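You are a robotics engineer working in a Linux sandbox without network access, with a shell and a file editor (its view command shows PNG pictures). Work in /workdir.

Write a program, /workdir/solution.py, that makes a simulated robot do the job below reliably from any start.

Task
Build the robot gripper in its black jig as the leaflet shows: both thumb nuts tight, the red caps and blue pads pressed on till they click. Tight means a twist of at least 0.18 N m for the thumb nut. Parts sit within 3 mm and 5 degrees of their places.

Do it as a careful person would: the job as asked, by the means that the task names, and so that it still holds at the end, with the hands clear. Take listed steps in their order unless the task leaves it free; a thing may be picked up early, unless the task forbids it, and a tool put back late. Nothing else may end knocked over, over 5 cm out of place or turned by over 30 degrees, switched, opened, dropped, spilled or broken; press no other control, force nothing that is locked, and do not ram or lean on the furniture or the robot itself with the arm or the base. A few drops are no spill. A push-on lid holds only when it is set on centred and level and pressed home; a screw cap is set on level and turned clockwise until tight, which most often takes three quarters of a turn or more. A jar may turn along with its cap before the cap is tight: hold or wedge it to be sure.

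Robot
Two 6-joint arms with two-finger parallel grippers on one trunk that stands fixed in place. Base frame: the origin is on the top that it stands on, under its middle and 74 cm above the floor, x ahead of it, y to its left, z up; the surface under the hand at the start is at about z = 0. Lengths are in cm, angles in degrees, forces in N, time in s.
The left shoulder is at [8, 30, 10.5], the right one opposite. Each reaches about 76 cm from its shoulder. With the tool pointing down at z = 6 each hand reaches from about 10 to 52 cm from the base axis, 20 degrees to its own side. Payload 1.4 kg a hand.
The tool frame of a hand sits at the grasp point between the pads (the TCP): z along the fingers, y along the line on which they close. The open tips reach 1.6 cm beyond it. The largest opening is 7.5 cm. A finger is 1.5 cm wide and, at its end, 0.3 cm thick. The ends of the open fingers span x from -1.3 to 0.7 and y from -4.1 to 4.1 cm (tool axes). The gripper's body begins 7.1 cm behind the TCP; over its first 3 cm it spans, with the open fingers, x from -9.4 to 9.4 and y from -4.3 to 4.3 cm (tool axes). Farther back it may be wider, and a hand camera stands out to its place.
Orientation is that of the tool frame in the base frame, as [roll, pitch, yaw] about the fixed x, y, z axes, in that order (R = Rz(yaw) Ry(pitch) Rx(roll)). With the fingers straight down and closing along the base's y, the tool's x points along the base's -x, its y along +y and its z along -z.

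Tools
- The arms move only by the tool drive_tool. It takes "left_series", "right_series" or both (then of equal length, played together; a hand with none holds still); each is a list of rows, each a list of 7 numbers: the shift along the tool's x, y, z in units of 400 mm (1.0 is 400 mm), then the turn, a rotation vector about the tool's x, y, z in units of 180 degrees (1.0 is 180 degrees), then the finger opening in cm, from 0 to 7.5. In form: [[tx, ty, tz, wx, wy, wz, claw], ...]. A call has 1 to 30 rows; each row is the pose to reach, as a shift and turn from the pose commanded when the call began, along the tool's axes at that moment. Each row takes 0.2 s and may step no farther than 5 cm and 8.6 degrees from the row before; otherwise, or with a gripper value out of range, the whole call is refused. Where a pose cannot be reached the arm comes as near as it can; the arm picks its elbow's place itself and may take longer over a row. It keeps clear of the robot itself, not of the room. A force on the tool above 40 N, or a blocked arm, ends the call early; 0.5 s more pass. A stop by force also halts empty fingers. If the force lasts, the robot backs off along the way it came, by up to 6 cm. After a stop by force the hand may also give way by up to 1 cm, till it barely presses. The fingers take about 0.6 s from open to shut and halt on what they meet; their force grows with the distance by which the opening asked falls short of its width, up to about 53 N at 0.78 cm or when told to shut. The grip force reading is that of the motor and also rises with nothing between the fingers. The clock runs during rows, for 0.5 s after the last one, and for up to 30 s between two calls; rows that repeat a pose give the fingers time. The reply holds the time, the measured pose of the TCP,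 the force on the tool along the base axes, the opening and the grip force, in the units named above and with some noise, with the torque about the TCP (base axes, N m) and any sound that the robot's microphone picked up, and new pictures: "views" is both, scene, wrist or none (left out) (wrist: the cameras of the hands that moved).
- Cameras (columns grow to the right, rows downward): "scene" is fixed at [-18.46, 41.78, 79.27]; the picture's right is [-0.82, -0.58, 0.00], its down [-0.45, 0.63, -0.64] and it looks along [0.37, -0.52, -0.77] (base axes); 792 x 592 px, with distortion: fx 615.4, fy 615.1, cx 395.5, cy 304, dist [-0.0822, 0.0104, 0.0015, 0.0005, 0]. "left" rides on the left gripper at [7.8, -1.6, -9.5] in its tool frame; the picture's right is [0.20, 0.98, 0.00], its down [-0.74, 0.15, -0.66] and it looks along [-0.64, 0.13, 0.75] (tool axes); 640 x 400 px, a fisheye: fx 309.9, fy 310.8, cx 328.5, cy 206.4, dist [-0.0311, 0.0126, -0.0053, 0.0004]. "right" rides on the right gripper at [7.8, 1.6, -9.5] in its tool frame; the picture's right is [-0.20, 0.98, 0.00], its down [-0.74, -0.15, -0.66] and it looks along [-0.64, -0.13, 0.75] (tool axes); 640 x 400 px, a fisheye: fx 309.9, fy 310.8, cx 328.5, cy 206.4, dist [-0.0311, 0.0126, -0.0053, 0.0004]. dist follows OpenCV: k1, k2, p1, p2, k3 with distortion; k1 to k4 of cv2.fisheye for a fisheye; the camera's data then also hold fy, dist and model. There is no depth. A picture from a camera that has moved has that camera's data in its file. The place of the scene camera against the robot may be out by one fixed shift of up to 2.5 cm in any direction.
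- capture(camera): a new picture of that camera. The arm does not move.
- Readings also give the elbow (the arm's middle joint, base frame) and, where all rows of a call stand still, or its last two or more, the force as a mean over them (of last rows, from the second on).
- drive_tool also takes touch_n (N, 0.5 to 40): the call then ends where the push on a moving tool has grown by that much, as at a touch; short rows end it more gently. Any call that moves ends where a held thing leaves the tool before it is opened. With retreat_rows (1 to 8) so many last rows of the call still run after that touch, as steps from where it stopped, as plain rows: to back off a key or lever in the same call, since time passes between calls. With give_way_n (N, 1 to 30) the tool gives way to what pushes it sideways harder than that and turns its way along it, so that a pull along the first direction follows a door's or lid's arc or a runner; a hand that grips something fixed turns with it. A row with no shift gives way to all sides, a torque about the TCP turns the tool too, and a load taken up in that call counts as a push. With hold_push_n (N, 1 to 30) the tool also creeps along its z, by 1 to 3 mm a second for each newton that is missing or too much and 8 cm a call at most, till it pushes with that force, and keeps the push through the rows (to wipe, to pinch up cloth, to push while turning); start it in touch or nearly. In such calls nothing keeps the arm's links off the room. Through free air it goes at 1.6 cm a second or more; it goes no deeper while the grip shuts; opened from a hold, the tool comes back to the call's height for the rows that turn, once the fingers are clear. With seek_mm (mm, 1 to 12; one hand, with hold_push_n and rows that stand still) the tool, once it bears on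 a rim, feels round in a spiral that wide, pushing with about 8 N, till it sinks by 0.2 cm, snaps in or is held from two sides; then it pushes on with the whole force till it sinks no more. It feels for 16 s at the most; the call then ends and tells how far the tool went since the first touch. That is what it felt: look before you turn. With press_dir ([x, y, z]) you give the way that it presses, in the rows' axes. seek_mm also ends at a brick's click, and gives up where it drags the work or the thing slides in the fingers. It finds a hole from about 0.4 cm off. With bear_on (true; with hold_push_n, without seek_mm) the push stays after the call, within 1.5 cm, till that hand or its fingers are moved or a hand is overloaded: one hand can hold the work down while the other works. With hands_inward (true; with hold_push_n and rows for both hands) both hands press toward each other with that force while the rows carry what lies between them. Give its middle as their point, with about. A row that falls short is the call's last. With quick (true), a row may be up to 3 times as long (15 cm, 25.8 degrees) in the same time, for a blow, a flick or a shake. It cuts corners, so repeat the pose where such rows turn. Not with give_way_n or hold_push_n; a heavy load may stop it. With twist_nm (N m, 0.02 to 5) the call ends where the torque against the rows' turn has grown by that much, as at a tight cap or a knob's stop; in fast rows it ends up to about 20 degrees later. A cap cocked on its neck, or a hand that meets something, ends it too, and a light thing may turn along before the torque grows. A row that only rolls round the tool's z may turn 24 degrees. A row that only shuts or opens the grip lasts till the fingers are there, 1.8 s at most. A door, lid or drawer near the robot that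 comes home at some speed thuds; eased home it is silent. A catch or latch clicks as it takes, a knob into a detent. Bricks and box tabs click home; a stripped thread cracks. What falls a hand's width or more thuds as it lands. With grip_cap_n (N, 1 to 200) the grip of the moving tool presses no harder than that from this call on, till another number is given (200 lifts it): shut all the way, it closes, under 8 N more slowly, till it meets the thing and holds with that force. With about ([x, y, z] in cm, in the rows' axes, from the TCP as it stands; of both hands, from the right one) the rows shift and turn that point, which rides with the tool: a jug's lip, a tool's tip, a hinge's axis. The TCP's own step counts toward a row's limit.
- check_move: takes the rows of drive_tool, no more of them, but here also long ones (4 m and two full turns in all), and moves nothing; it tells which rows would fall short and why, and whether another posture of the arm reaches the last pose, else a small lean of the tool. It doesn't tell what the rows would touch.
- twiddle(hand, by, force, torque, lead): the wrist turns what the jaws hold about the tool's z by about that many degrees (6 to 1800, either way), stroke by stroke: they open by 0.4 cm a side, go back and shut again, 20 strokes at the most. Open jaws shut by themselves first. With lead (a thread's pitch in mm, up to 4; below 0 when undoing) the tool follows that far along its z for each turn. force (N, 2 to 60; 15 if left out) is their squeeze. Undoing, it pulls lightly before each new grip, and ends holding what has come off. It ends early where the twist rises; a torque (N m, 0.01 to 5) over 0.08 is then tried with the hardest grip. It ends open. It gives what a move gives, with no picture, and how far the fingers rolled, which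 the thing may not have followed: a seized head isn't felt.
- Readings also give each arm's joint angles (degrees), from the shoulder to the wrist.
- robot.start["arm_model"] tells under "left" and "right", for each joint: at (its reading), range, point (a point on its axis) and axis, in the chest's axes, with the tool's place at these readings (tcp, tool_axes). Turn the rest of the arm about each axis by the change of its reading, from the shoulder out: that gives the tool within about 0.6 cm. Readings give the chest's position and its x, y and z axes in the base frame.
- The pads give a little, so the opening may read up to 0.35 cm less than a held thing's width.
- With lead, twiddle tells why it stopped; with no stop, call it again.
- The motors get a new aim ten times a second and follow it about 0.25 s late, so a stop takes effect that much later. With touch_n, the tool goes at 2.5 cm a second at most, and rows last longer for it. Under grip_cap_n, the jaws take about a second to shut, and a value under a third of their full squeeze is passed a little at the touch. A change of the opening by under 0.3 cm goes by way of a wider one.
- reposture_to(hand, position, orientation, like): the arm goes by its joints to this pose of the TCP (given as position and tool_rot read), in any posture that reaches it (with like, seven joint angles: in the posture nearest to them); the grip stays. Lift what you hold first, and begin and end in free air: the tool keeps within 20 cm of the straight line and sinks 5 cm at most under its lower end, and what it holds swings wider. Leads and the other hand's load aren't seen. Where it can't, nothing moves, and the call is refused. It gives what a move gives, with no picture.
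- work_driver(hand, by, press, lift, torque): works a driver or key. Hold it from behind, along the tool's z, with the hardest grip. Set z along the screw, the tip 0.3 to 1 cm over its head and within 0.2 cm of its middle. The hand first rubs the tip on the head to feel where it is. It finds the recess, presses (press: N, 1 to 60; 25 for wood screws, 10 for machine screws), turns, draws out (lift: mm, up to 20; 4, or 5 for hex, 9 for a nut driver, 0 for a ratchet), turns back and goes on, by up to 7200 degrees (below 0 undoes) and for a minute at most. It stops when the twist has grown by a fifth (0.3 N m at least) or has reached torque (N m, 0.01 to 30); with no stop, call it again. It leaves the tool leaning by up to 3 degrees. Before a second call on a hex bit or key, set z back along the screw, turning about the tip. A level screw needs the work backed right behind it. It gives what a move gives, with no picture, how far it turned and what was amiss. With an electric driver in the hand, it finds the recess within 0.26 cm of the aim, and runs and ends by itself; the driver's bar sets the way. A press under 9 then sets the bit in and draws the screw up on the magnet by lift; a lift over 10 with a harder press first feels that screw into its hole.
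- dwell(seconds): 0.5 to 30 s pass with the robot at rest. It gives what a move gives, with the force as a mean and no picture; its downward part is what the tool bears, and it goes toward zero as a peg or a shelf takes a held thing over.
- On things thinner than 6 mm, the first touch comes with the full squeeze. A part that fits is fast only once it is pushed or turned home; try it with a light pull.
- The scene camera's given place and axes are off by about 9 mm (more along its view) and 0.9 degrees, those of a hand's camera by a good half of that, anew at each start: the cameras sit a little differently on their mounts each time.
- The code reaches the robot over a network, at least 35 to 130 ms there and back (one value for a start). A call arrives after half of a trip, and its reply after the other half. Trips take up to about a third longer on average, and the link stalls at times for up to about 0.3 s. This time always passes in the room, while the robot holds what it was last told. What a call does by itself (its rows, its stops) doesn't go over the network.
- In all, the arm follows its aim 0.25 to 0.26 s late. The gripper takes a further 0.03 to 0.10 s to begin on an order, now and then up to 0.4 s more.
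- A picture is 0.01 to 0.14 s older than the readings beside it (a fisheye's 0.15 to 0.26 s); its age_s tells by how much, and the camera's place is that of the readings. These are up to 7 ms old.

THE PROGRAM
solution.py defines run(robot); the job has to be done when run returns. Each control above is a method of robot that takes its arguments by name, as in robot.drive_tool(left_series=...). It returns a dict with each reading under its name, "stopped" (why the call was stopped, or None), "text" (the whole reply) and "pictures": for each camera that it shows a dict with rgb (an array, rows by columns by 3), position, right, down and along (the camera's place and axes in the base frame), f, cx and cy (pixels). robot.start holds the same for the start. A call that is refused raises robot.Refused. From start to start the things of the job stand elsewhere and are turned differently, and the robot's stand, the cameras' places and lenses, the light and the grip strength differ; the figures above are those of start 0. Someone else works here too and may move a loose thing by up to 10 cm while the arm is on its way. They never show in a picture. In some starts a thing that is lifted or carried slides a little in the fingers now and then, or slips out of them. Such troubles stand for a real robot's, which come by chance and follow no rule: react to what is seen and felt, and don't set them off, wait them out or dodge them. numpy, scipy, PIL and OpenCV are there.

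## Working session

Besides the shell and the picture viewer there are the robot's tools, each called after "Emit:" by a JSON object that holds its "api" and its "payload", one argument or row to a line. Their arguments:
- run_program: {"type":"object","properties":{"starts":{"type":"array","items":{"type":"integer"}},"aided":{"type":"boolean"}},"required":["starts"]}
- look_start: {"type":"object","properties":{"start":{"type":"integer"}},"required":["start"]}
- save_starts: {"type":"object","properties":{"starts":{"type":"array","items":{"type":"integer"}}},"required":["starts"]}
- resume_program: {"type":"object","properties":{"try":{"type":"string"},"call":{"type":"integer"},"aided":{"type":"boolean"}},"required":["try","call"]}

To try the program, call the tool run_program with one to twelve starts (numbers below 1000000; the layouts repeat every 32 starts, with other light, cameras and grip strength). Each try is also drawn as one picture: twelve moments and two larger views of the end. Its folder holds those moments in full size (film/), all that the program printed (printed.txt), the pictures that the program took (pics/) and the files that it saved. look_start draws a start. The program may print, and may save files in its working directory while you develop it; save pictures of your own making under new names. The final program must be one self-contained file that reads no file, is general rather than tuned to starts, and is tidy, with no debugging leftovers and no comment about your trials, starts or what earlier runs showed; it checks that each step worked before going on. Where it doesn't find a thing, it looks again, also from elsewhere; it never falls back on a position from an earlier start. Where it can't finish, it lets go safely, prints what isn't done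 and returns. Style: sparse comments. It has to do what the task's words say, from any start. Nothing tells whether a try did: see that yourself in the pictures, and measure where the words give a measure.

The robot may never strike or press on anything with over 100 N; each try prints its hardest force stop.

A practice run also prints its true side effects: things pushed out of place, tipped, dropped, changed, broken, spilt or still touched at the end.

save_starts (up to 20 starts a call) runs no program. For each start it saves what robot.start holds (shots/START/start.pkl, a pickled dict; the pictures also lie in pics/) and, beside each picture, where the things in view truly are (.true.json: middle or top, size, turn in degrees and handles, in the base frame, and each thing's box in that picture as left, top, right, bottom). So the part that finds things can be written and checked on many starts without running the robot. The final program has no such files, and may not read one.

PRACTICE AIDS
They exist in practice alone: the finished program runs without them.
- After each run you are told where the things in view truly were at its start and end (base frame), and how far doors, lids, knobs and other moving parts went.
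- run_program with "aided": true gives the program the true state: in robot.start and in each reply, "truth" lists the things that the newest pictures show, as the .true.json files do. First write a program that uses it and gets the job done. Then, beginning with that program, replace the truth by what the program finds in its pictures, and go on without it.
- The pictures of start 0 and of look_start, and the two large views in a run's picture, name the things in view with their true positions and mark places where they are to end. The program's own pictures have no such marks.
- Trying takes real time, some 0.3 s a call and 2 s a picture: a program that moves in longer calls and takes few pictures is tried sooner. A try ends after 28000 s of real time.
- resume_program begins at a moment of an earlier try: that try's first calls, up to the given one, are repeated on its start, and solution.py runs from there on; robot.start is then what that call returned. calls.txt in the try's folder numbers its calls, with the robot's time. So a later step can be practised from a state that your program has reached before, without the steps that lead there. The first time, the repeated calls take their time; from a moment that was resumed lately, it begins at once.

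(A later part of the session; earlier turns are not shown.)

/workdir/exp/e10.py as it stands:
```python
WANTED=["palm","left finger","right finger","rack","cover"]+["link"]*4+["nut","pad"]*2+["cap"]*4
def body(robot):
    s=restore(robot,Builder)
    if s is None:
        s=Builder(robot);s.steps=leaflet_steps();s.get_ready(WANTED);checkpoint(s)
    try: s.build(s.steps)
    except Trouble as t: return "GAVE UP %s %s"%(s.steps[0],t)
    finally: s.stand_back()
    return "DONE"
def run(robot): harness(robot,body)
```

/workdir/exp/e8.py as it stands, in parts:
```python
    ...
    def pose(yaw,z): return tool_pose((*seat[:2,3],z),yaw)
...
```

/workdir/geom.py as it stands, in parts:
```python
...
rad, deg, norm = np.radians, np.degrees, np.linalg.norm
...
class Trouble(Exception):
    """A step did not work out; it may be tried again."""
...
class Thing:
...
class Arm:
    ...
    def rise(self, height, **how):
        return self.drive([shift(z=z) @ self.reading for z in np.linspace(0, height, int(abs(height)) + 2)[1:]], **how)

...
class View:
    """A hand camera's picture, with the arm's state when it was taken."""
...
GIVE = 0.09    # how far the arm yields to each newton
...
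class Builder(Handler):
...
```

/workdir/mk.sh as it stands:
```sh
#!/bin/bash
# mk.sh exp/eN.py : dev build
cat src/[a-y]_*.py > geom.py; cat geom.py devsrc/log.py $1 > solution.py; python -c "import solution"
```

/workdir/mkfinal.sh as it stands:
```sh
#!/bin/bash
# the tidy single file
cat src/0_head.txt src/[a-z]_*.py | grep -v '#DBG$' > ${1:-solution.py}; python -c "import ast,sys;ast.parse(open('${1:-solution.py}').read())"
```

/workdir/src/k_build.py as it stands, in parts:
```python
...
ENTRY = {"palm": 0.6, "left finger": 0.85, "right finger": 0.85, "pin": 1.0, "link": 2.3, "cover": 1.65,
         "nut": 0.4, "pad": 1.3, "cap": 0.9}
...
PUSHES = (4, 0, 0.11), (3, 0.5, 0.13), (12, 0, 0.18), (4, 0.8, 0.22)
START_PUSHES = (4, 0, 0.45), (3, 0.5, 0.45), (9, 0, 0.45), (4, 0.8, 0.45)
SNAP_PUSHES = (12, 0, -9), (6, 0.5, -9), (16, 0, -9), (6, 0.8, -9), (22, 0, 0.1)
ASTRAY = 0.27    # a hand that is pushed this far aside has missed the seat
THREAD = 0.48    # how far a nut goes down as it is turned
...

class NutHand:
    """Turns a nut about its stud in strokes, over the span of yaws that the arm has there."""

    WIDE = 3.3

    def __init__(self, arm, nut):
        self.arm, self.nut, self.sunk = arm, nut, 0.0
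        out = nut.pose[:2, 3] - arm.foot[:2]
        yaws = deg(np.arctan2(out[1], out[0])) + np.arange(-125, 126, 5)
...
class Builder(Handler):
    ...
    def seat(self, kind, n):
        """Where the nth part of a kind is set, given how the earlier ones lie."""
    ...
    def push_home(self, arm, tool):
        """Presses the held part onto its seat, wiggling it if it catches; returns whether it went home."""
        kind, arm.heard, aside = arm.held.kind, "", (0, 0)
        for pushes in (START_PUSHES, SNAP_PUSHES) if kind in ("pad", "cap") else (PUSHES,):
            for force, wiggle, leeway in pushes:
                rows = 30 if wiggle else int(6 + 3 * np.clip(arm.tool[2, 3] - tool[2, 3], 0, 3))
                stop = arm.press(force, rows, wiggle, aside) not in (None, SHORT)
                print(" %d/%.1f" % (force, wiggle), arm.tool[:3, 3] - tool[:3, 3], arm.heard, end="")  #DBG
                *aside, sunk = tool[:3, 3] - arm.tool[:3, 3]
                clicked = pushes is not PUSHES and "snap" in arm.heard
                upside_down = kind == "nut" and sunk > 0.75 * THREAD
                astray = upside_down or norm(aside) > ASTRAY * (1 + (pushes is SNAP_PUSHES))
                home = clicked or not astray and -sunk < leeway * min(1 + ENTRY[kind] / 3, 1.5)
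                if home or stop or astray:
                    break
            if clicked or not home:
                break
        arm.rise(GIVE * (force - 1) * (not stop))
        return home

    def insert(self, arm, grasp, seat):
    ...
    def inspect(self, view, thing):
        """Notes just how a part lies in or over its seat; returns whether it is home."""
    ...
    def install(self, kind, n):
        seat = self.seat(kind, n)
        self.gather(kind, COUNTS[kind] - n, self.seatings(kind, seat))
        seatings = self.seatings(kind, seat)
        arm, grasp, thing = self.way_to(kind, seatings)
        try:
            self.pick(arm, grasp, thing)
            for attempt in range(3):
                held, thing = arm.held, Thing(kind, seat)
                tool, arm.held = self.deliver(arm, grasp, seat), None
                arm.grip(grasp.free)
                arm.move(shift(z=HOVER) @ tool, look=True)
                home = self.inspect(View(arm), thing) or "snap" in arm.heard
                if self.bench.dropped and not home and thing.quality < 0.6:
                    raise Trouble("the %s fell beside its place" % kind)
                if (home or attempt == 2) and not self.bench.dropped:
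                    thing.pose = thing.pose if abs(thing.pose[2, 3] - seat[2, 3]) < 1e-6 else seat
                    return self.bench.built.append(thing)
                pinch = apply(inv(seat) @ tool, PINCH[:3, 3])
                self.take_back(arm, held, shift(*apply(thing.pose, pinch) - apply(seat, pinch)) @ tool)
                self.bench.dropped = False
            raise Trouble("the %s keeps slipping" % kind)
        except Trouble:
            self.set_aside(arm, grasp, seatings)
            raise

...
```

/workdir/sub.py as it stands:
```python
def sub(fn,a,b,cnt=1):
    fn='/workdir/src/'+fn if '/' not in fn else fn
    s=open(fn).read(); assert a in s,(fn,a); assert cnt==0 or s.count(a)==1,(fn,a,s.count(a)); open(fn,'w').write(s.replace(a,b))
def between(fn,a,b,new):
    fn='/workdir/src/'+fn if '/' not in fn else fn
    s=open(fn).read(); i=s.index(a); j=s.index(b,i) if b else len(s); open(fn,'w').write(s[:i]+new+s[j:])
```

```bash
cd /workdir && python - <<'EOF'
from sub import sub
f='k_build.py'
sub(f,'''SNAP_PUSHES = (12, 0, -9), (6, 0.5, -9), (16, 0, -9), (6, 0.8, -9), (22, 0, 0.1)
''','''SNAP_PUSHES = (12, 0, -9), (6, 0.5, -9), (16, 0, -9), (6, 0.8, -9), (22, 0, -9), (26, 0, 0.1)
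SNAPPING = "pad", "cap"    # these are home only once their click is heard
''')
sub(f,'''        kind, arm.heard, aside = arm.held.kind, "", (0, 0)
        for pushes in (START_PUSHES, SNAP_PUSHES) if kind in ("pad", "cap") else (PUSHES,):
''','''        kind, aside = arm.held.kind, (0, 0)
        for pushes in (START_PUSHES, SNAP_PUSHES) if kind in SNAPPING else (PUSHES,):
''')
sub(f,'''                clicked = pushes is not PUSHES and "snap" in arm.heard
                upside_down = kind == "nut" and sunk > 0.75 * THREAD
                astray = upside_down or norm(aside) > ASTRAY * (1 + (pushes is SNAP_PUSHES))
                home = clicked or not astray and -sunk < leeway * min(1 + ENTRY[kind] / 3, 1.5)
                if home or stop or astray:
                    break
            if clicked or not home:
                break
        arm.rise(GIVE * (force - 1) * (not stop))
        return home
''','''                upside_down = kind == "nut" and sunk > 0.75 * THREAD
                astray = upside_down or norm(aside) > ASTRAY * (1 + (pushes is SNAP_PUSHES))
                down = not astray and -sunk < leeway * min(1 + ENTRY[kind] / 3, 1.5)
                if down or stop or astray or clicked(arm, kind):
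                    break
            if not down or clicked(arm, kind):
                break
        arm.rise(GIVE * (force - 1) * (not stop))
        return down or clicked(arm, kind)
''')
sub(f,'''class NutHand:''','''def clicked(arm, kind):
    return kind in SNAPPING and "snap" in arm.heard


class NutHand:''')
sub(f,'''                held, thing = arm.held, Thing(kind, seat)
''','''                held, thing, arm.heard = arm.held, Thing(kind, seat), ""
''')
sub(f,'''                home = self.inspect(View(arm), thing) or "snap" in arm.heard
                if self.bench.dropped and not home and thing.quality < 0.6:
                    raise Trouble("the %s fell beside its place" % kind)
                if (home or attempt == 2) and not self.bench.dropped:
                    thing.pose = thing.pose if abs(thing.pose[2, 3] - seat[2, 3]) < 1e-6 else seat
                    return self.bench.built.append(thing)
''','''                home, dropped = self.inspect(View(arm), thing), self.bench.dropped
                if clicked(arm, kind) or kind not in SNAPPING and not dropped and (home or attempt == 2):
                    thing.pose, self.bench.dropped = thing.pose if home else seat, False
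                    return self.bench.built.append(thing)
                if dropped and not home and thing.quality < 0.6:
                    raise Trouble("the %s fell beside its place" % kind)
''')
sub(f,'''raise Trouble("the %s keeps slipping" % kind)''','''raise Trouble("the %s does not stay home" % kind)''')
EOF
diff src/k_build.py src_bak12/k_build.py; grep -n "heard" src/*.py | cut -c1-170
```

```text
12,13c12
< SNAP_PUSHES = (12, 0, -9), (6, 0.5, -9), (16, 0, -9), (6, 0.8, -9), (22, 0, -9), (26, 0, 0.1)
< SNAPPING = "pad", "cap"    # these are home only once their click is heard
---
> SNAP_PUSHES = (12, 0, -9), (6, 0.5, -9), (16, 0, -9), (6, 0.8, -9), (22, 0, 0.1)
20,23d18
< def clicked(arm, kind):
<     return kind in SNAPPING and "snap" in arm.heard
< 
< 
115,116c110,111
<         kind, aside = arm.held.kind, (0, 0)
<         for pushes in (START_PUSHES, SNAP_PUSHES) if kind in SNAPPING else (PUSHES,):
---
>         kind, arm.heard, aside = arm.held.kind, "", (0, 0)
>         for pushes in (START_PUSHES, SNAP_PUSHES) if kind in ("pad", "cap") else (PUSHES,):
121a117
>                 clicked = pushes is not PUSHES and "snap" in arm.heard
124,125c120,121
<                 down = not astray and -sunk < leeway * min(1 + ENTRY[kind] / 3, 1.5)
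<                 if down or stop or astray or clicked(arm, kind):
---
>                 home = clicked or not astray and -sunk < leeway * min(1 + ENTRY[kind] / 3, 1.5)
>                 if home or stop or astray:
127c123
<             if not down or clicked(arm, kind):
---
>             if clicked or not home:
130c126
<         return down or clicked(arm, kind)
---
>         return home
200c196
<                 held, thing, arm.heard = arm.held, Thing(kind, seat), ""
---
>                 held, thing = arm.held, Thing(kind, seat)
204,208c200,201
<                 home, dropped = self.inspect(View(arm), thing), self.bench.dropped
<                 if clicked(arm, kind) or kind not in SNAPPING and not dropped and (home or attempt == 2):
<                     thing.pose, self.bench.dropped = thing.pose if home else seat, False
<                     return self.bench.built.append(thing)
<                 if dropped and not home and thing.quality < 0.6:
---
>                 home = self.inspect(View(arm), thing) or "snap" in arm.heard
>                 if self.bench.dropped and not home and thing.quality < 0.6:
209a203,205
>                 if (home or attempt == 2) and not self.bench.dropped:
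>                     thing.pose = thing.pose if abs(thing.pose[2, 3] - seat[2, 3]) < 1e-6 else seat
>                     return self.bench.built.append(thing)
213c209
<             raise Trouble("the %s does not stay home" % kind)
---
>             raise Trouble("the %s keeps slipping" % kind)
src/f_arms.py:112:        self.opening, self.trim, self.lash, self.heard = OPEN, np.eye(4), np.zeros(6), ""
src/f_arms.py:263:            self.heard += "".join(line for line in reply["text"].splitlines() if line.startswith("heard"))
src/f_arms.py:272:                print("\n   [LOST", self.bench.last_seen, self.tool[2, 3], self.width, self.heard, end="]")  #DBG
src/k_build.py:13:SNAPPING = "pad", "cap"    # these are home only once their click is heard
src/k_build.py:21:    return kind in SNAPPING and "snap" in arm.heard
src/k_build.py:58:        print(" nip", np.array(twists[2:]), arm.heard, end="")  #DBG
src/k_build.py:120:                print(" %d/%.1f" % (force, wiggle), arm.tool[:3, 3] - tool[:3, 3], arm.heard, end="")  #DBG
src/k_build.py:200:                held, thing, arm.heard = arm.held, Thing(kind, seat), ""
```

```bash
cd /workdir && mkdir -p src_bak14 && cp src/* src_bak14/ && ./mkfinal.sh final_d.py && cp exp/e10.py exp/e20.py && cat >> exp/e20.py <<'EOF'
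_ph, WEAK = Builder.push_home, set()
def _weak(self, arm, tool):
    global SNAP_PUSHES, START_PUSHES
    key, keep = len(self.bench.built), (SNAP_PUSHES, START_PUSHES)
    if arm.held.kind in SNAPPING and key not in WEAK and key in (14, 16, 19):
        WEAK.add(key); print(" WEAK", end="")
        START_PUSHES, SNAP_PUSHES = ((1.5, 0, 0.45), (2, 0.5, 0.45)), ((1.5, 0, 0.45),)
    try: return _ph(self, arm, tool)
    finally: SNAP_PUSHES, START_PUSHES = keep
Builder.push_home = _weak
EOF
./mk.sh exp/e20.py
```

```text
(no output)
```

Emit:
{"api": "run_program", "payload": {
  "starts": [440,441,442,443,444,445,446,447,448,449,450,462]
}}

```text
start 440: the program ran to its end; ended at 1493 s after 787 calls; force stops 0; side effects: none; picture: runs/039_start440/film.png
truly, at the start (base frame, cm): gripper palm middle [20.1, 37.6, 2.1], turned -151.0 degrees; left gripper finger middle [38.4, 20.9, 1.7], turned -180.0 degrees; right gripper finger middle [51.0, 39.8, 1.7], turned 58.0 degrees; pivot pin middle [30.6, -5.3, 2.1], turned -95.0 degrees; finger link middle [19.3, -6.0, 0.5], turned -115.0 degrees; pivot pin middle [30.3, -8.8, 2.1], turned -95.0 degrees; finger link middle [16.9, -28.6, 0.5], turned 79.0 degrees; pivot pin middle [29.9, -12.4, 2.1], turned -95.0 degrees; finger link middle [59.3, -26.4, 0.5], turned -171.0 degrees; pivot pin middle [29.6, -16.0, 2.1], turned -95.0 degrees; finger link middle [41.4, -11.2, 0.5], turned 142.0 degrees; palm cover middle [11.3, 9.2, 0.4], turned 104.0 degrees; thumb nut middle [35.5, 34.9, 0.8], turned -28.0 degrees; finger pad middle [43.9, -24.8, 1.0], turned 8.0 degrees; pin cap middle [47.8, -1.1, 0.7], turned 60.0 degrees; pin cap middle [35.4, -23.1, 0.7], turned -154.0 degrees
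truly, at the end (base frame, cm): gripper palm middle [27.2, 6.0, 2.9], turned -91.0 degrees; left gripper finger middle [37.7, 11.2, 2.5], turned -90.0 degrees; right gripper finger middle [37.7, 0.8, 2.5], turned -90.0 degrees; pivot pin middle [29.1, 4.4, 2.8], turned -89.0 degrees; finger link middle [32.0, 3.4, 2.7], turned -110.0 degrees; pivot pin middle [29.1, 7.6, 2.8], turned -91.0 degrees; finger link middle [30.8, 11.7, 2.7], turned 109.0 degrees; pivot pin middle [27.9, 10.8, 2.8], turned -86.0 degrees; finger link middle [30.8, 0.3, 2.7], turned 70.0 degrees; pivot pin middle [27.9, 1.4, 2.8], turned 104.0 degrees; finger link middle [32.0, 8.7, 2.7], turned 109.0 degrees; palm cover middle [27.6, 6.1, 3.6], turned -91.0 degrees; thumb nut middle [26.2, 3.1, 4.7], turned 71.0 degrees; finger pad middle [40.9, 9.7, 2.4], turned -91.0 degrees; pin cap middle [33.8, -0.8, 3.9], turned 74.0 degrees; pin cap middle [35.0, 9.7, 3.9], turned -125.0 degrees
DONE mem 282 calls 787 cpu 96 real 2104 sim 1493.1

start 441: the program ran to its end; ended at 1488 s after 797 calls; force stops 0; side effects: none; picture: runs/039_start441/film.png
truly, at the start (base frame, cm): gripper palm middle [38.2, 19.6, 2.1], turned -177.0 degrees; left gripper finger middle [53.3, 30.0, 1.7], turned 85.0 degrees; right gripper finger middle [37.0, 10.9, 1.7], turned -83.0 degrees; pivot pin middle [44.8, -17.3, 2.1], turned -96.0 degrees; finger link middle [18.5, -7.8, 0.5], turned 141.0 degrees; pivot pin middle [44.4, -20.9, 2.1], turned -96.0 degrees; finger link middle [25.7, -20.4, 0.5], turned -67.0 degrees; pivot pin middle [44.0, -24.5, 2.1], turned -96.0 degrees; finger link middle [31.1, -35.3, 0.5], turned 93.0 degrees; pivot pin middle [43.7, -28.1, 2.1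], turned -96.0 degrees; finger link middle [16.4, -33.2, 0.5], turned 18.0 degrees; palm cover middle [13.0, 7.1, 0.4], turned -74.0 degrees; thumb nut middle [25.4, 13.6, 0.8], turned 20.0 degrees; finger pad middle [51.0, -42.2, 1.0], turned -155.0 degrees; pin cap middle [26.3, -40.0, 0.7], turned -3.0 degrees; pin cap middle [47.0, -37.6, 0.7], turned 176.0 degrees
truly, at the end (base frame, cm): gripper palm middle [27.2, -4.0, 2.9], turned -91.0 degrees; left gripper finger middle [37.7, 1.3, 2.5], turned -90.0 degrees; right gripper finger middle [37.7, -9.2, 2.5], turned -90.0 degrees; pivot pin middle [28.0, 0.7, 2.8], turned 100.0 degrees; finger link middle [30.8, -9.7, 2.7], turned 70.0 degrees; pivot pin middle [27.9, -8.7, 2.8], turned 103.0 degrees; finger link middle [32.0, -6.6, 2.7], turned -110.0 degrees; pivot pin middle [29.1, -2.4, 2.8], turned 122.0 degrees; finger link middle [32.1, -1.3, 2.7], turned 110.0 degrees; pivot pin middle [29.1, -5.6, 2.8], turned 147.0 degrees; finger link middle [30.8, 1.8, 2.7], turned 110.0 degrees; palm cover middle [27.6, -4.0, 3.6], turned -91.0 degrees; thumb nut middle [26.2, -6.9, 4.7], turned -65.0 degrees; finger pad middle [40.9, -0.3, 2.4], turned -90.0 degrees; pin cap middle [34.9, -7.7, 3.9], turned -81.0 degrees; pin cap middle [35.0, -0.3, 3.9], turned 26.0 degrees
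DONE mem 303 calls 797 cpu 82 real 2082 sim 1488.4

start 442: the program ran to its end; ended at 1560 s after 863 calls; force stops 0; side effects: none; picture: runs/039_start442/film.png
truly, at the start (base frame, cm): gripper palm middle [13.7, -6.4, 2.1], turned 90.0 degrees; left gripper finger middle [42.1, 20.4, 1.7], turned 52.0 degrees; right gripper finger middle [38.4, 4.3, 1.7], turned 107.0 degrees; pivot pin middle [39.4, -32.0, 2.1], turned -63.0 degrees; finger link middle [13.9, -20.7, 0.5], turned 13.0 degrees; pivot pin middle [41.0, -35.2, 2.1], turned -63.0 degrees; finger link middle [46.7, -10.0, 0.5], turned -153.0 degrees; pivot pin middle [42.7, -38.4, 2.1], turned -63.0 degrees; finger link middle [47.2, -23.8, 0.5], turned 128.0 degrees; pivot pin middle [44.3, -41.6, 2.1], turned -63.0 degrees; finger link middle [34.6, -53.1, 0.5], turned 7.0 degrees; palm cover middle [13.9, 11.4, 0.4], turned -49.0 degrees; thumb nut middle [26.0, 5.6, 0.8], turned 103.0 degrees; finger pad middle [18.9, -31.4, 1.0], turned 109.0 degrees; pin cap middle [31.9, -35.7, 0.7], turned 66.0 degrees; pin cap middle [51.0, -48.6, 0.7], turned 30.0 degrees
truly, at the end (base frame, cm): gripper palm middle [27.2, -14.0, 2.9], turned -91.0 degrees; left gripper finger middle [37.7, -8.8, 2.5], turned -91.0 degrees; right gripper finger middle [37.6, -19.3, 2.5], turned -91.0 degrees; finger link middle [30.9, -8.2, 2.7], turned -70.0 degrees; finger link middle [32.0, -11.3, 2.7], turned 110.0 degrees; finger link middle [30.8, -19.7, 2.7], turned 70.0 degrees; finger link middle [32.0, -16.7, 2.7], turned 70.0 degrees; palm cover middle [27.7, -14.0, 3.6], turned -91.0 degrees; thumb nut middle [26.2, -16.9, 4.7], turned 68.0 degrees; finger pad middle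 [40.9, -10.4, 2.4], turned 89.0 degrees; pin cap middle [34.9, -17.7, 3.9], turned -84.0 degrees; pin cap middle [33.7, -20.8, 3.9], turned 91.0 degrees; thumb nut middle [26.2, -11.1, 4.7], turned -156.0 degrees; finger pad middle [40.9, -17.8, 2.4], turned -91.0 degrees; pin cap middle [33.8, -7.1, 3.9], turned 30.0 degrees; pin cap middle [34.9, -10.3, 3.9], turned 151.0 degrees
DONE mem 253 calls 863 cpu 73 real 2284 sim 1560.1

start 443: the program ran to its end; ended at 1218 s after 394 calls; force stops 0; side effects: none; picture: runs/039_start443/film.png
truly, at the start (base frame, cm): gripper palm middle [27.9, 18.8, 2.1], turned 3.0 degrees; left gripper finger middle [36.0, 50.0, 1.7], turned -101.0 degrees; right gripper finger middle [43.2, 24.0, 1.7], turned 15.0 degrees; pivot pin middle [28.6, -13.7, 2.1], turned -109.0 degrees; finger link middle [42.7, -31.7, 0.5], turned -145.0 degrees; pivot pin middle [27.5, -17.1, 2.1], turned -109.0 degrees; finger link middle [11.3, -14.7, 0.5], turned -140.0 degrees; pivot pin middle [26.3, -20.5, 2.1], turned -109.0 degrees; finger link middle [38.4, -15.8, 0.5], turned -103.0 degrees; pivot pin middle [25.2, -24.0, 2.1], turned -109.0 degrees; finger link middle [46.4, 4.9, 0.5], turned -165.0 degrees; palm cover middle [16.5, 43.7, 0.4], turned -80.0 degrees; thumb nut middle [46.7, 33.3, 0.8], turned -163.0 degrees; finger pad middle [11.0, -3.1, 1.0], turned 109.0 degrees; pin cap middle [19.0, -0.8, 0.7], turned -147.0 degrees; pin cap middle [23.1, -5.7, 0.7], turned -17.0 degrees
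truly, at the end (base frame, cm): gripper palm middle [27.2, 6.0, 2.9], turned -90.0 degrees; left gripper finger middle [37.7, 11.3, 2.5], turned -90.0 degrees; right gripper finger middle [37.7, 0.7, 2.5], turned -90.0 degrees; pivot pin middle [27.9, 6.0, 2.6], turned -91.0 degrees; finger link middle [42.7, -31.7, 0.5], turned -145.0 degrees; pivot pin middle [29.1, 4.5, 2.8], turned 120.0 degrees; finger link middle [11.3, -14.7, 0.5], turned -140.0 degrees; pivot pin middle [29.1, 7.7, 2.8], turned 31.0 degrees; finger link middle [38.4, -15.8, 0.5], turned -103.0 degrees; pivot pin middle [27.8, 1.4, 2.8], turned -150.0 degrees; finger link middle [46.4, 4.9, 0.5], turned -165.0 degrees; palm cover middle [16.5, 43.7, 0.4], turned -80.0 degrees; thumb nut middle [46.7, 33.3, 0.8], turned -163.0 degrees; finger pad middle [11.0, -3.1, 1.0], turned 109.0 degrees; pin cap middle [19.0, -0.8, 0.7], turned -147.0 degrees; pin cap middle [23.1, -5.7, 0.7], turned -17.0 degrees
GAVE UP ('pin', 3) the pin is not where it was mem 237 calls 394 cpu 443 real 1284 sim 1218.1

start 444: the program ran to its end; ended at 1234 s after 673 calls; force stops 0; side effects: none; picture: runs/039_start444/film.png
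truly, at the start (base frame, cm): gripper palm middle [9.2, 11.1, 2.1], turned 138.0 degrees; left gripper finger middle [26.8, 12.0, 1.7], turned -152.0 degrees; right gripper finger middle [39.9, 24.7, 1.7], turned -8.0 degrees; pivot pin middle [40.4, -20.2, 2.1], turned -94.0 degrees; finger link middle [34.1, -24.2, 0.5], turned 12.0 degrees; pivot pin middle [40.1, -23.8, 2.1], turned -94.0 degrees; finger link middle [33.7, -47.3, 0.5], turned 88.0 degrees; pivot pin middle [39.9, -27.4, 2.1], turned -94.0 degrees; finger link middle [48.2, -18.3, 0.5], turned -19.0 degrees; pivot pin middle [39.6, -30.9, 2.1], turned -94.0 degrees; finger link middle [43.2, -40.1, 0.5], turned -31.0 degrees; palm cover middle [24.3, 28.1, 0.4], turned -52.0 degrees; thumb nut middle [46.9, 14.9, 0.8], turned -86.0 degrees; finger pad middle [20.6, -2.3, 1.0], turned 25.0 degrees; pin cap middle [17.7, -15.2, 0.7], turned 44.0 degrees; pin cap middle [19.9, -8.7, 0.7], turned -91.0 degrees
truly, at the end (base frame, cm): gripper palm middle [27.2, -4.0, 2.9], turned -91.0 degrees; left gripper finger middle [37.7, 1.3, 2.5], turned -90.0 degrees; right gripper finger middle [37.7, -9.3, 2.5], turned -90.0 degrees; pivot pin middle [28.0, 0.7, 2.8], turned 102.0 degrees; finger link middle [32.0, -6.6, 2.7], turned 70.0 degrees; finger link middle [32.0, -1.3, 2.7], turned 109.0 degrees; pivot pin middle [29.1, -2.4, 2.8], turned -34.0 degrees; finger link middle [30.8, 1.8, 2.7], turned -70.0 degrees; pivot pin middle [29.1, -5.6, 2.8], turned -46.0 degrees; finger link middle [30.8, -9.7, 2.7], turned 70.0 degrees; palm cover middle [27.6, -3.9, 3.6], turned -91.0 degrees; thumb nut middle [26.2, -6.9, 4.7], turned 36.0 degrees; finger pad middle [40.9, -0.3, 2.4], turned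 90.0 degrees; pin cap middle [33.7, -10.8, 3.9], turned -15.0 degrees; pin cap middle [33.7, 2.8, 4.0], turned -76.0 degrees; thumb nut middle [26.2, -1.1, 4.7], turned -175.0 degrees
DONE mem 261 calls 673 cpu 71 real 1820 sim 1233.8

start 445: the program ran to its end; ended at 1431 s after 761 calls; force stops 0; side effects: none; picture: runs/039_start445/film.png
truly, at the start (base frame, cm): gripper palm middle [32.8, 28.5, 2.1], turned -114.0 degrees; left gripper finger middle [55.7, 38.5, 1.7], turned 119.0 degrees; right gripper finger middle [44.5, 19.1, 1.7], turned 44.0 degrees; pivot pin middle [39.5, -6.1, 2.1], turned -102.0 degrees; finger link middle [23.3, -24.2, 0.5], turned -163.0 degrees; pivot pin middle [38.7, -9.6, 2.1], turned -102.0 degrees; finger link middle [26.6, -10.6, 0.5], turned 63.0 degrees; pivot pin middle [37.9, -13.2, 2.1], turned -102.0 degrees; finger link middle [46.9, -6.6, 0.5], turned -3.0 degrees; pivot pin middle [37.2, -16.7, 2.1], turned -102.0 degrees; finger link middle [32.5, -35.3, 0.5], turned -35.0 degrees; palm cover middle [16.7, 48.7, 0.4], turned -147.0 degrees; finger pad middle [13.4, 8.2, 1.0], turned -173.0 degrees; pin cap middle [44.7, -18.4, 0.7], turned 179.0 degrees; thumb nut middle [34.3, 41.9, 0.8], turned -164.0 degrees; finger pad middle [8.2, -8.2, 1.0], turned 167.0 degrees
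truly, at the end (base frame, cm): gripper palm middle [27.2, 6.0, 2.9], turned -91.0 degrees; left gripper finger middle [37.7, 11.3, 2.5], turned -90.0 degrees; right gripper finger middle [37.7, 0.8, 2.5], turned -90.0 degrees; pivot pin middle [27.9, 10.7, 2.8], turned -79.0 degrees; finger link middle [32.0, 8.7, 2.7], turned 110.0 degrees; finger link middle [32.0, 3.4, 2.7], turned -110.0 degrees; pivot pin middle [29.1, 7.6, 2.8], turned 133.0 degrees; finger link middle [30.9, 11.8, 2.7], turned 110.0 degrees; pivot pin middle [29.1, 4.4, 2.8], turned -78.0 degrees; finger link middle [30.8, 0.3, 2.7], turned 71.0 degrees; palm cover middle [27.6, 6.0, 3.6], turned -91.0 degrees; thumb nut middle [26.2, 8.9, 4.7], turned 50.0 degrees; finger pad middle [40.9, 2.3, 2.4], turned -89.0 degrees; pin cap middle [33.7, -0.8, 3.9], turned -1.0 degrees; pin cap middle [34.9, 2.3, 4.0], turned -146.0 degrees; thumb nut middle [26.2, 3.1, 4.7], turned -97.0 degrees
DONE mem 240 calls 761 cpu 85 real 2035 sim 1431.1

start 446: the program ran to its end; ended at 1371 s after 727 calls; force stops 0; side effects: none; picture: runs/039_start446/film.png
truly, at the start (base frame, cm): gripper palm middle [13.5, -1.2, 2.1], turned -106.0 degrees; left gripper finger middle [24.8, 8.3, 1.7], turned 174.0 degrees; right gripper finger middle [57.1, 14.9, 1.7], turned 167.0 degrees; pivot pin middle [41.0, -26.7, 2.1], turned -106.0 degrees; finger link middle [18.2, -18.0, 0.5], turned -76.0 degrees; pivot pin middle [40.0, -30.2, 2.1], turned -106.0 degrees; finger link middle [15.9, -30.7, 0.5], turned -140.0 degrees; pivot pin middle [39.0, -33.6, 2.1], turned -106.0 degrees; finger link middle [42.9, -47.5, 0.5], turned 43.0 degrees; pivot pin middle [38.0, -37.1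, 2.1], turned -106.0 degrees; finger link middle [26.5, -36.6, 0.5], turned 32.0 degrees; palm cover middle [17.0, 19.9, 0.4], turned -159.0 degrees; thumb nut middle [38.9, 13.2, 0.8], turned -78.0 degrees; finger pad middle [51.6, -49.0, 1.0], turned -5.0 degrees; pin cap middle [28.2, -49.0, 0.7], turned 142.0 degrees; pin cap middle [26.1, 0.6, 0.7], turned 135.0 degrees
truly, at the end (base frame, cm): gripper palm middle [27.2, -14.0, 2.9], turned -91.0 degrees; left gripper finger middle [37.7, -8.7, 2.5], turned -90.0 degrees; right gripper finger middle [37.7, -19.3, 2.5], turned -90.0 degrees; pivot pin middle [28.0, -9.3, 2.8], turned -60.0 degrees; finger link middle [32.0, -11.3, 2.7], turned -70.0 degrees; finger link middle [30.8, -8.2, 2.7], turned -70.0 degrees; pivot pin middle [29.1, -12.4, 2.8], turned -31.0 degrees; finger link middle [30.8, -19.8, 2.7], turned 70.0 degrees; pivot pin middle [29.1, -15.6, 2.8], turned -57.0 degrees; finger link middle [32.0, -16.7, 2.7], turned 70.0 degrees; palm cover middle [27.6, -14.0, 3.6], turned -91.0 degrees; thumb nut middle [26.2, -16.9, 4.7], turned -132.0 degrees; finger pad middle [40.9, -17.7, 2.4], turned -89.0 degrees; pin cap middle [34.9, -17.7, 3.9], turned -158.0 degrees; pin cap middle [33.8, -7.1, 3.9], turned -74.0 degrees; thumb nut middle [26.2, -11.1, 4.7], turned -179.0 degrees
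DONE mem 263 calls 727 cpu 70 real 1857 sim 1371.1

start 447: the program ran to its end; ended at 1504 s after 791 calls; force stops 0; side effects: none; picture: runs/039_start447/film.png
truly, at the start (base frame, cm): gripper palm middle [21.5, 23.3, 2.1], turned -172.0 degrees; left gripper finger middle [39.9, 22.3, 1.7], turned -167.0 degrees; right gripper finger middle [44.3, 45.9, 1.7], turned -157.0 degrees; pivot pin middle [40.9, -9.2, 2.1], turned -107.0 degrees; finger link middle [30.0, -9.6, 0.5], turned -60.0 degrees; pivot pin middle [39.8, -12.6, 2.1], turned -107.0 degrees; finger link middle [41.3, -36.9, 0.5], turned 114.0 degrees; pivot pin middle [38.7, -16.1, 2.1], turned -107.0 degrees; finger link middle [19.6, -14.1, 0.5], turned -158.0 degrees; pivot pin middle [37.7, -19.5, 2.1], turned -107.0 degrees; finger link middle [55.0, -24.1, 0.5], turned -45.0 degrees; palm cover middle [17.5, 39.6, 0.4], turned -93.0 degrees; thumb nut middle [34.6, 48.2, 0.8], turned 166.0 degrees; finger pad middle [55.1, -11.9, 1.0], turned -81.0 degrees; pin cap middle [46.4, 4.7, 0.7], turned -81.0 degrees; pin cap middle [31.3, -29.9, 0.7], turned 42.0 degrees
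truly, at the end (base frame, cm): gripper palm middle [27.2, 6.0, 2.9], turned -91.0 degrees; left gripper finger middle [37.7, 11.3, 2.5], turned -90.0 degrees; right gripper finger middle [37.7, 0.7, 2.5], turned -91.0 degrees; pivot pin middle [27.9, 10.7, 2.8], turned -77.0 degrees; finger link middle [32.0, 8.6, 2.7], turned 110.0 degrees; pivot pin middle [27.8, 1.3, 2.8], turned -77.0 degrees; finger link middle [30.8, 0.3, 2.7], turned -109.0 degrees; pivot pin middle [29.1, 7.6, 2.8], turned -78.0 degrees; finger link middle [32.1, 3.3, 2.7], turned -110.0 degrees; pivot pin middle [29.1, 4.4, 2.8], turned -78.0 degrees; finger link middle [30.8, 11.7, 2.7], turned -70.0 degrees; palm cover middle [27.6, 5.9, 3.6], turned -91.0 degrees; thumb nut middle [26.2, 8.9, 4.7], turned -114.0 degrees; finger pad middle [40.9, 9.7, 2.4], turned -90.0 degrees; pin cap middle [35.0, 9.7, 3.9], turned 113.0 degrees; pin cap middle [33.7, -0.8, 3.9], turned 72.0 degrees
DONE mem 283 calls 791 cpu 77 real 2040 sim 1504.4

start 448: the program ran to its end; ended at 1410 s after 744 calls; force stops 0; side effects: none; picture: runs/039_start448/film.png
truly, at the start (base frame, cm): gripper palm middle [9.4, 13.1, 2.1], turned 44.0 degrees; left gripper finger middle [26.4, 23.7, 1.7], turned 3.0 degrees; right gripper finger middle [39.2, 14.1, 1.7], turned 82.0 degrees; pivot pin middle [32.9, -21.0, 2.1], turned -89.0 degrees; finger link middle [41.7, -19.3, 0.5], turned -41.0 degrees; pivot pin middle [32.9, -24.6, 2.1], turned -89.0 degrees; finger link middle [48.0, -30.5, 0.5], turned 68.0 degrees; pivot pin middle [33.0, -28.2, 2.1], turned -89.0 degrees; finger link middle [12.6, -20.8, 0.5], turned -104.0 degrees; pivot pin middle [33.0, -31.8, 2.1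], turned -89.0 degrees; finger link middle [20.8, -35.2, 0.5], turned -111.0 degrees; palm cover middle [26.6, 5.0, 0.4], turned 176.0 degrees; thumb nut middle [14.0, 25.3, 0.8], turned 161.0 degrees; finger pad middle [24.0, -51.0, 1.0], turned -54.0 degrees; pin cap middle [25.7, -43.9, 0.7], turned -43.0 degrees; pin cap middle [29.8, -38.9, 0.7], turned 17.0 degrees
truly, at the end (base frame, cm): gripper palm middle [22.2, -9.0, 2.9], turned -91.0 degrees; left gripper finger middle [32.7, -3.7, 2.5], turned -90.0 degrees; right gripper finger middle [32.7, -14.2, 2.5], turned -90.0 degrees; pivot pin middle [22.9, -4.2, 2.8], turned -59.0 degrees; finger link middle [27.0, -6.3, 2.7], turned -70.0 degrees; pivot pin middle [22.9, -13.7, 2.8], turned -9.0 degrees; finger link middle [25.8, -3.2, 2.7], turned 109.0 degrees; pivot pin middle [24.1, -7.4, 2.8], turned -36.0 degrees; finger link middle [27.0, -11.6, 2.7], turned -110.0 degrees; pivot pin middle [24.1, -10.6, 2.8], turned -32.0 degrees; finger link middle [25.8, -14.7, 2.7], turned -110.0 degrees; palm cover middle [22.6, -9.0, 3.6], turned -91.0 degrees; thumb nut middle [21.2, -6.1, 4.7], turned 151.0 degrees; finger pad middle [35.9, -12.7, 2.4], turned -90.0 degrees; pin cap middle [29.9, -12.7, 3.9], turned -1.0 degrees; pin cap middle [30.0, -5.3, 3.9], turned 62.0 degrees
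DONE mem 237 calls 744 cpu 76 real 2014 sim 1410.3

start 449: the program ran to its end; ended at 1207 s after 660 calls; force stops 0; side effects: none; picture: runs/039_start449/film.png
truly, at the start (base frame, cm): gripper palm middle [25.7, -5.0, 2.1], turned -87.0 degrees; left gripper finger middle [45.4, -1.2, 1.7], turned -137.0 degrees; right gripper finger middle [8.4, -12.9, 1.7], turned -128.0 degrees; pivot pin middle [34.4, -39.5, 2.1], turned -78.0 degrees; finger link middle [17.5, -13.2, 0.5], turned -4.0 degrees; pivot pin middle [35.1, -43.0, 2.1], turned -78.0 degrees; finger link middle [47.4, -13.7, 0.5], turned -127.0 degrees; pivot pin middle [35.9, -46.5, 2.1], turned -78.0 degrees; finger link middle [44.2, -42.1, 0.5], turned 127.0 degrees; pivot pin middle [36.7, -50.0, 2.1], turned -78.0 degrees; finger link middle [18.9, -38.1, 0.5], turned -146.0 degrees; palm cover middle [18.0, 13.7, 0.4], turned 100.0 degrees; thumb nut middle [34.2, -7.1, 0.8], turned -11.0 degrees; finger pad middle [44.7, -50.2, 1.0], turned -164.0 degrees; pin cap middle [25.4, -49.3, 0.7], turned -177.0 degrees; pin cap middle [29.7, -57.7, 0.7], turned 114.0 degrees
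truly, at the end (base frame, cm): gripper palm middle [27.2, -24.0, 2.9], turned -90.0 degrees; left gripper finger middle [37.7, -18.7, 2.5], turned -90.0 degrees; right gripper finger middle [37.7, -29.3, 2.5], turned -90.0 degrees; finger link middle [32.0, -26.7, 2.7], turned -109.0 degrees; pivot pin middle [29.1, -22.4, 2.8], turned -58.0 degrees; finger link middle [30.8, -18.3, 2.7], turned -70.0 degrees; finger link middle [32.0, -21.4, 2.7], turned 110.0 degrees; pivot pin middle [27.9, -19.3, 2.8], turned -79.0 degrees; finger link middle [30.8, -29.8, 2.7], turned -110.0 degrees; palm cover middle [27.6, -24.1, 3.6], turned -91.0 degrees; thumb nut middle [26.2, -26.9, 4.7], turned 33.0 degrees; finger pad middle [40.9, -27.7, 2.4], turned -90.0 degrees; pin cap middle [35.0, -27.7, 3.9], turned -115.0 degrees; pin cap middle [35.0, -20.3, 3.9], turned -171.0 degrees; thumb nut middle [26.2, -21.1, 4.7], turned 18.0 degrees; finger pad middle [40.9, -20.3, 2.4], turned 90.0 degrees
DONE mem 216 calls 660 cpu 69 real 1845 sim 1207.2

start 450: the program ran to its end; ended at 1327 s after 713 calls; force stops 0; side effects: none; picture: runs/039_start450/film.png
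truly, at the start (base frame, cm): gripper palm middle [24.2, -7.0, 2.1], turned -172.0 degrees; left gripper finger middle [52.0, 4.7, 1.7], turned 157.0 degrees; right gripper finger middle [25.7, 10.4, 1.7], turned 151.0 degrees; pivot pin middle [36.6, -36.1, 2.1], turned -93.0 degrees; finger link middle [39.4, -59.8, 0.5], turned -46.0 degrees; pivot pin middle [36.4, -39.7, 2.1], turned -93.0 degrees; finger link middle [20.6, -33.5, 0.5], turned -10.0 degrees; pivot pin middle [36.2, -43.2, 2.1], turned -93.0 degrees; finger link middle [9.6, -53.7, 0.5], turned 61.0 degrees; pivot pin middle [36.0, -46.8, 2.1], turned -93.0 degrees; finger link middle [23.7, -52.2, 0.5], turned 168.0 degrees; palm cover middle [38.9, 3.1, 0.4], turned 52.0 degrees; thumb nut middle [36.2, 15.3, 0.8], turned 38.0 degrees; finger pad middle [14.7, -40.2, 1.0], turned -165.0 degrees; pin cap middle [44.7, -47.1, 0.7], turned -145.0 degrees; pin cap middle [50.6, -57.1, 0.7], turned -44.0 degrees
truly, at the end (base frame, cm): gripper palm middle [27.2, -24.0, 2.9], turned -91.0 degrees; left gripper finger middle [37.7, -18.7, 2.5], turned -90.0 degrees; right gripper finger middle [37.7, -29.3, 2.5], turned -90.0 degrees; pivot pin middle [29.1, -25.7, 2.8], turned -121.0 degrees; finger link middle [30.8, -29.8, 2.7], turned 71.0 degrees; pivot pin middle [29.1, -22.4, 2.8], turned -91.0 degrees; finger link middle [30.8, -18.3, 2.7], turned 110.0 degrees; pivot pin middle [27.8, -28.7, 2.8], turned -180.0 degrees; finger link middle [32.0, -26.7, 2.7], turned 71.0 degrees; pivot pin middle [28.0, -19.3, 2.8], turned -91.0 degrees; finger link middle [32.0, -21.4, 2.7], turned -70.0 degrees; palm cover middle [27.6, -24.0, 3.6], turned -91.0 degrees; thumb nut middle [26.2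, -21.1, 4.7], turned -60.0 degrees; finger pad middle [40.9, -20.3, 2.4], turned -90.0 degrees; pin cap middle [34.9, -20.3, 3.9], turned -100.0 degrees; pin cap middle [33.7, -17.2, 4.0], turned 17.0 degrees
DONE mem 194 calls 713 cpu 65 real 1893 sim 1327.2

start 462: the program ran to its end; ended at 1435 s after 777 calls; force stops 0; side effects: none; picture: runs/039_start462/film.png
truly, at the start (base frame, cm): gripper palm middle [18.7, 20.7, 2.1], turned -179.0 degrees; left gripper finger middle [50.2, 36.9, 1.7], turned 173.0 degrees; right gripper finger middle [35.5, 22.8, 1.7], turned -174.0 degrees; pivot pin middle [37.4, -6.4, 2.1], turned -73.0 degrees; finger link middle [14.3, -1.0, 0.5], turned -151.0 degrees; pivot pin middle [38.4, -9.9, 2.1], turned -73.0 degrees; finger link middle [23.8, -5.0, 0.5], turned -95.0 degrees; pivot pin middle [39.5, -13.3, 2.1], turned -73.0 degrees; finger link middle [28.0, -36.6, 0.5], turned 167.0 degrees; pivot pin middle [40.5, -16.8, 2.1], turned -73.0 degrees; finger link middle [47.8, -34.6, 0.5], turned -131.0 degrees; palm cover middle [30.0, 47.2, 0.4], turned 10.0 degrees; thumb nut middle [21.3, 34.9, 0.8], turned -72.0 degrees; finger pad middle [47.0, -19.1, 1.0], turned -27.0 degrees; pin cap middle [35.0, -38.4, 0.7], turned -69.0 degrees; pin cap middle [29.2, -28.6, 0.7], turned 146.0 degrees
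truly, at the end (base frame, cm): gripper palm middle [27.2, 6.0, 2.9], turned -91.0 degrees; left gripper finger middle [37.7, 11.3, 2.5], turned -90.0 degrees; right gripper finger middle [37.7, 0.7, 2.5], turned -90.0 degrees; pivot pin middle [29.1, 4.4, 2.8], turned -77.0 degrees; finger link middle [32.0, 3.4, 2.7], turned -110.0 degrees; pivot pin middle [27.9, 10.7, 2.8], turned -46.0 degrees; finger link middle [30.8, 11.8, 2.7], turned -70.0 degrees; pivot pin middle [27.8, 1.3, 2.8], turned -46.0 degrees; finger link middle [30.8, 0.2, 2.7], turned -110.0 degrees; pivot pin middle [29.1, 7.6, 2.8], turned -42.0 degrees; finger link middle [32.0, 8.7, 2.7], turned -70.0 degrees; palm cover middle [27.6, 6.0, 3.6], turned -91.0 degrees; thumb nut middle [26.2, 3.1, 4.7], turned -33.0 degrees; finger pad middle [40.9, 9.7, 2.4], turned -91.0 degrees; pin cap middle [34.9, 9.8, 3.9], turned -9.0 degrees; pin cap middle [35.0, 2.3, 4.0], turned -169.0 degrees
DONE mem 237 calls 777 cpu 103 real 1859 sim 1435.2
```

```bash
cd /workdir; for s in 444 445 450 462; do echo == $s; grep -E "^(cap|pad)" runs/039_start$s/dbg.txt | sed -E 's/ seen [0-9. ]+touch//; s/creep \[[^]]*\]//g; s/held [0-9. ]+\[[^]]*\]//g; s/jig [0-9.]+//g' | cut -c1-520; done
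```

```text
== 444
pad right p8 r0 s0 w2.8 [ 20. -11.] 0.02 width 1.42    WEAK 1/0.0 [-0.01  0.02  0.1 ]  1/0.0 [-0.01 -0.02 -0.01] heard: snap  check 0.83 0.83 41 [ 0.02 -0.04 -0.01]  @542
pad left p15 r0 s0 w2.8 [ -2. -13.] 0.54 width 1.40    4/0.0 [ 0.06 -0.04  0.13]  12/0.0 [ 0.06 -0.08 -0.12] heard: snap  check 0.74 0.74 39 [ 0.02 -0.03 -0.4 ]  @570
cap right p0 r0 s0 w2.8 [13. -3.] 0.00 width 1.39    WEAK 1/0.0 [-0.02  0.01  0.23]  1/0.0 [-0.02  0.03  0.22]   check 0.76 0.75 27 [ 0.07  0.02 -0.  ]  @594
cap right p0 r0 s0 w2.8 [25. -9.] 0.01 width 1.38     4/0.0 [-0.02  0.02  0.15]  12/0.0 [-0.04 -0.12 -0.05] heard: snap  check 0.76 0.74 27 [0.01 0.01 0.01]  @622
cap right p0 r0 s0 w2.8 [ 11. -16.] -0.00 width 1.39    4/0.0 [-0.02  0.01  0.02]  12/0.0 [-0.05 -0.05 -0.12] heard: snap  check 0.79 0.79 27 [-0.05 -0.01 -0.01]  @643
cap left p0 r0 s0 w2.8 [  5. -13.] 0.04 width 1.39    WEAK 1/0.0 [ 0.04 -0.02  0.15]  1/0.0 [ 0.04 -0.01  0.13]   check 0.68 0.73 27 [ 0.09 -0.05 -0.02]  @672
== 445
pad left p8 r0 s0 w2.8 [ -2. -20.] 0.02 width 1.43    WEAK 1/0.0 [-0.05  0.05  1.31]  2/0.5 [-0.   -0.09 -0.01] heard: snap  check 0.75 0.81 40 [-0.05 -0.05 -0.07]  @598
pad left p8 r0 s0 w2.8 [ 14. -25.] -0.00 width 1.43    4/0.0 [-0.02 -0.03 -0.01] heard: snap  check 0.81 0.82 41 [-0.02 -0.05 -0.43]  @620
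cap left p0 r0 s0 w2.8 [ 20. -24.] -0.01 width 1.38    WEAK 1/0.0 [-0.1  -0.03  0.27]  1/0.0 [-0.04  0.04  0.07]   check 0.71 0.74 27 [-0.   -0.06 -0.06]  @645
cap right p15 r0 s0 w2.8 [31.  9.] 0.06 width 1.38    4/0.0 [-0.07 -0.05  0.06]  12/0.0 [-0.06 -0.06 -0.04]  6/0.5 [-0.01 -0.07 -0.14] heard: snap  check 0.78 0.78 28 [-0.01  0.04 -0.06]  @669
cap right p0 r0 s0 w2.8 [24. 12.] 0.02 width 1.40    4/0.0 [-0.03  0.05  0.1 ]  12/0.0 [-0.06 -0.   -0.08] heard: snap  check 0.76 0.76 27 [-0.04  0.01 -0.04]  @693
cap right p0 r20 s0 w3.1 [26. 29.] 0.09 width 1.43
cap right p22 r0 s0 w2.8 [34.  9.] 0.05 width 1.40    WEAK 1/0.0 [-0.05  0.1   0.06]  1/0.0 [-0.05  0.12  0.06]   check 0.80 0.81 28 [-0.05  0.09 -0.06]     4/0.0 [-0.16  0.11  0.02]  12/0.0 [-0.09  0.12 -0.2 ] heard: snap  check 0.80 0.81 28 [-0.03  0.01 -0.05]  @760
== 450
pad right p0 r0 s0 w2.8 [28. 10.] -0.01 width 1.42     WEAK 1/0.0 [ 0.01 -0.02  0.07]  1/0.0 [-0.   -0.03 -0.05] heard: snap  check 0.84 0.84 40 [ 0.04 -0.08 -0.47]  @575
pad right p-8 r0 s0 w2.8 [ 16. -18.] 0.01 width 1.42     4/0.0 [ 0.02  0.1  -0.11] heard: snap  check 0.84 0.84 41 [ 0.03 -0.04 -0.2 ]  @601
cap right p0 r0 s0 w2.8 [12.  9.] -0.04 width 1.39     WEAK 1/0.0 [-0.01  0.04  0.07]  1/0.0 [0.01 0.05 0.07]   check 0.76 0.80 27 [-0.06 -0.   -0.03]  @629
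cap right p0 r0 s0 w2.8 [23. 12.] -0.06 width 1.39    4/0.0 [-0.03  0.06  0.6 ]  3/0.5 [ 0.02  0.07 -0.  ]  12/0.0 [-0.02  0.04 -0.16] heard: snap  check 0.67 0.68 27 [0.04 0.05 0.06]  @653
cap right p0 r0 s0 w2.8 [17. 15.] -0.06 width 1.38    4/0.0 [-0.04 -0.01  0.  ]  12/0.0 [-0.01  0.   -0.16] heard: snap  check 0.76 0.77 27 [ 0.04 -0.03  0.  ]  @680
cap right p15 r0 s0 w2.8 [33. 17.] -0.03 width 1.38     WEAK 1/0.0 [-0.05  0.06  0.03]  1/0.0 [-0.05  0.07  0.03]   check 0.74 0.77 28 [-0.05  0.09 -0.12]  @712
== 462
pad right p15 r0 s0 w2.8 [26. -5.] 0.02 width 1.40    WEAK 1/0.0 [ 0.02 -0.03  0.04] heard: snap  check 0.82 0.82 38 [ 0.06 -0.05  0.25]  @650
pad right p30 r0 s0 w2.8 [25. 14.] 0.07 width 1.40    4/0.0 [-0.04 -0.02  0.14]  12/0.0 [ 0.01 -0.06 -0.02] heard: snap  check 0.80 0.81 35 [-0.05  0.01  0.46]  @675
cap right p15 r0 s0 w2.8 [35. -4.] 0.02 width 1.40     WEAK 1/0.0 [0.02 0.01 0.08]  1/0.0 [0.01 0.03 0.07]   check 0.75 0.76 28 [-0.05  0.11  0.06]  @702
cap right p22 r0 s0 w2.8 [44.  2.] 0.07 width 1.38    4/0.0 [ 0.   -0.02  0.12]  12/0.0 [ 0.05 -0.08 -0.07] heard: snap  check 0.78 0.79 28 [0.   0.01 0.07]  @725
cap right p0 r0 s0 w2.8 [30.  8.] 0.02 width 1.38     4/0.0 [0.   0.01 0.07]  12/0.0 [-0.   -0.   -0.05] heard: snap  check 0.79 0.79 28 [0.02 0.02 0.01]  @754
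cap right p22 r0 s0 w2.8 [42.  7.] 0.08 width 1.38    WEAK 1/0.0 [-0.03  0.02  0.14]  1/0.0 [-0.04  0.04  0.12]   check 0.77 0.78 28 [-0.06  0.11  0.05]  @776
```

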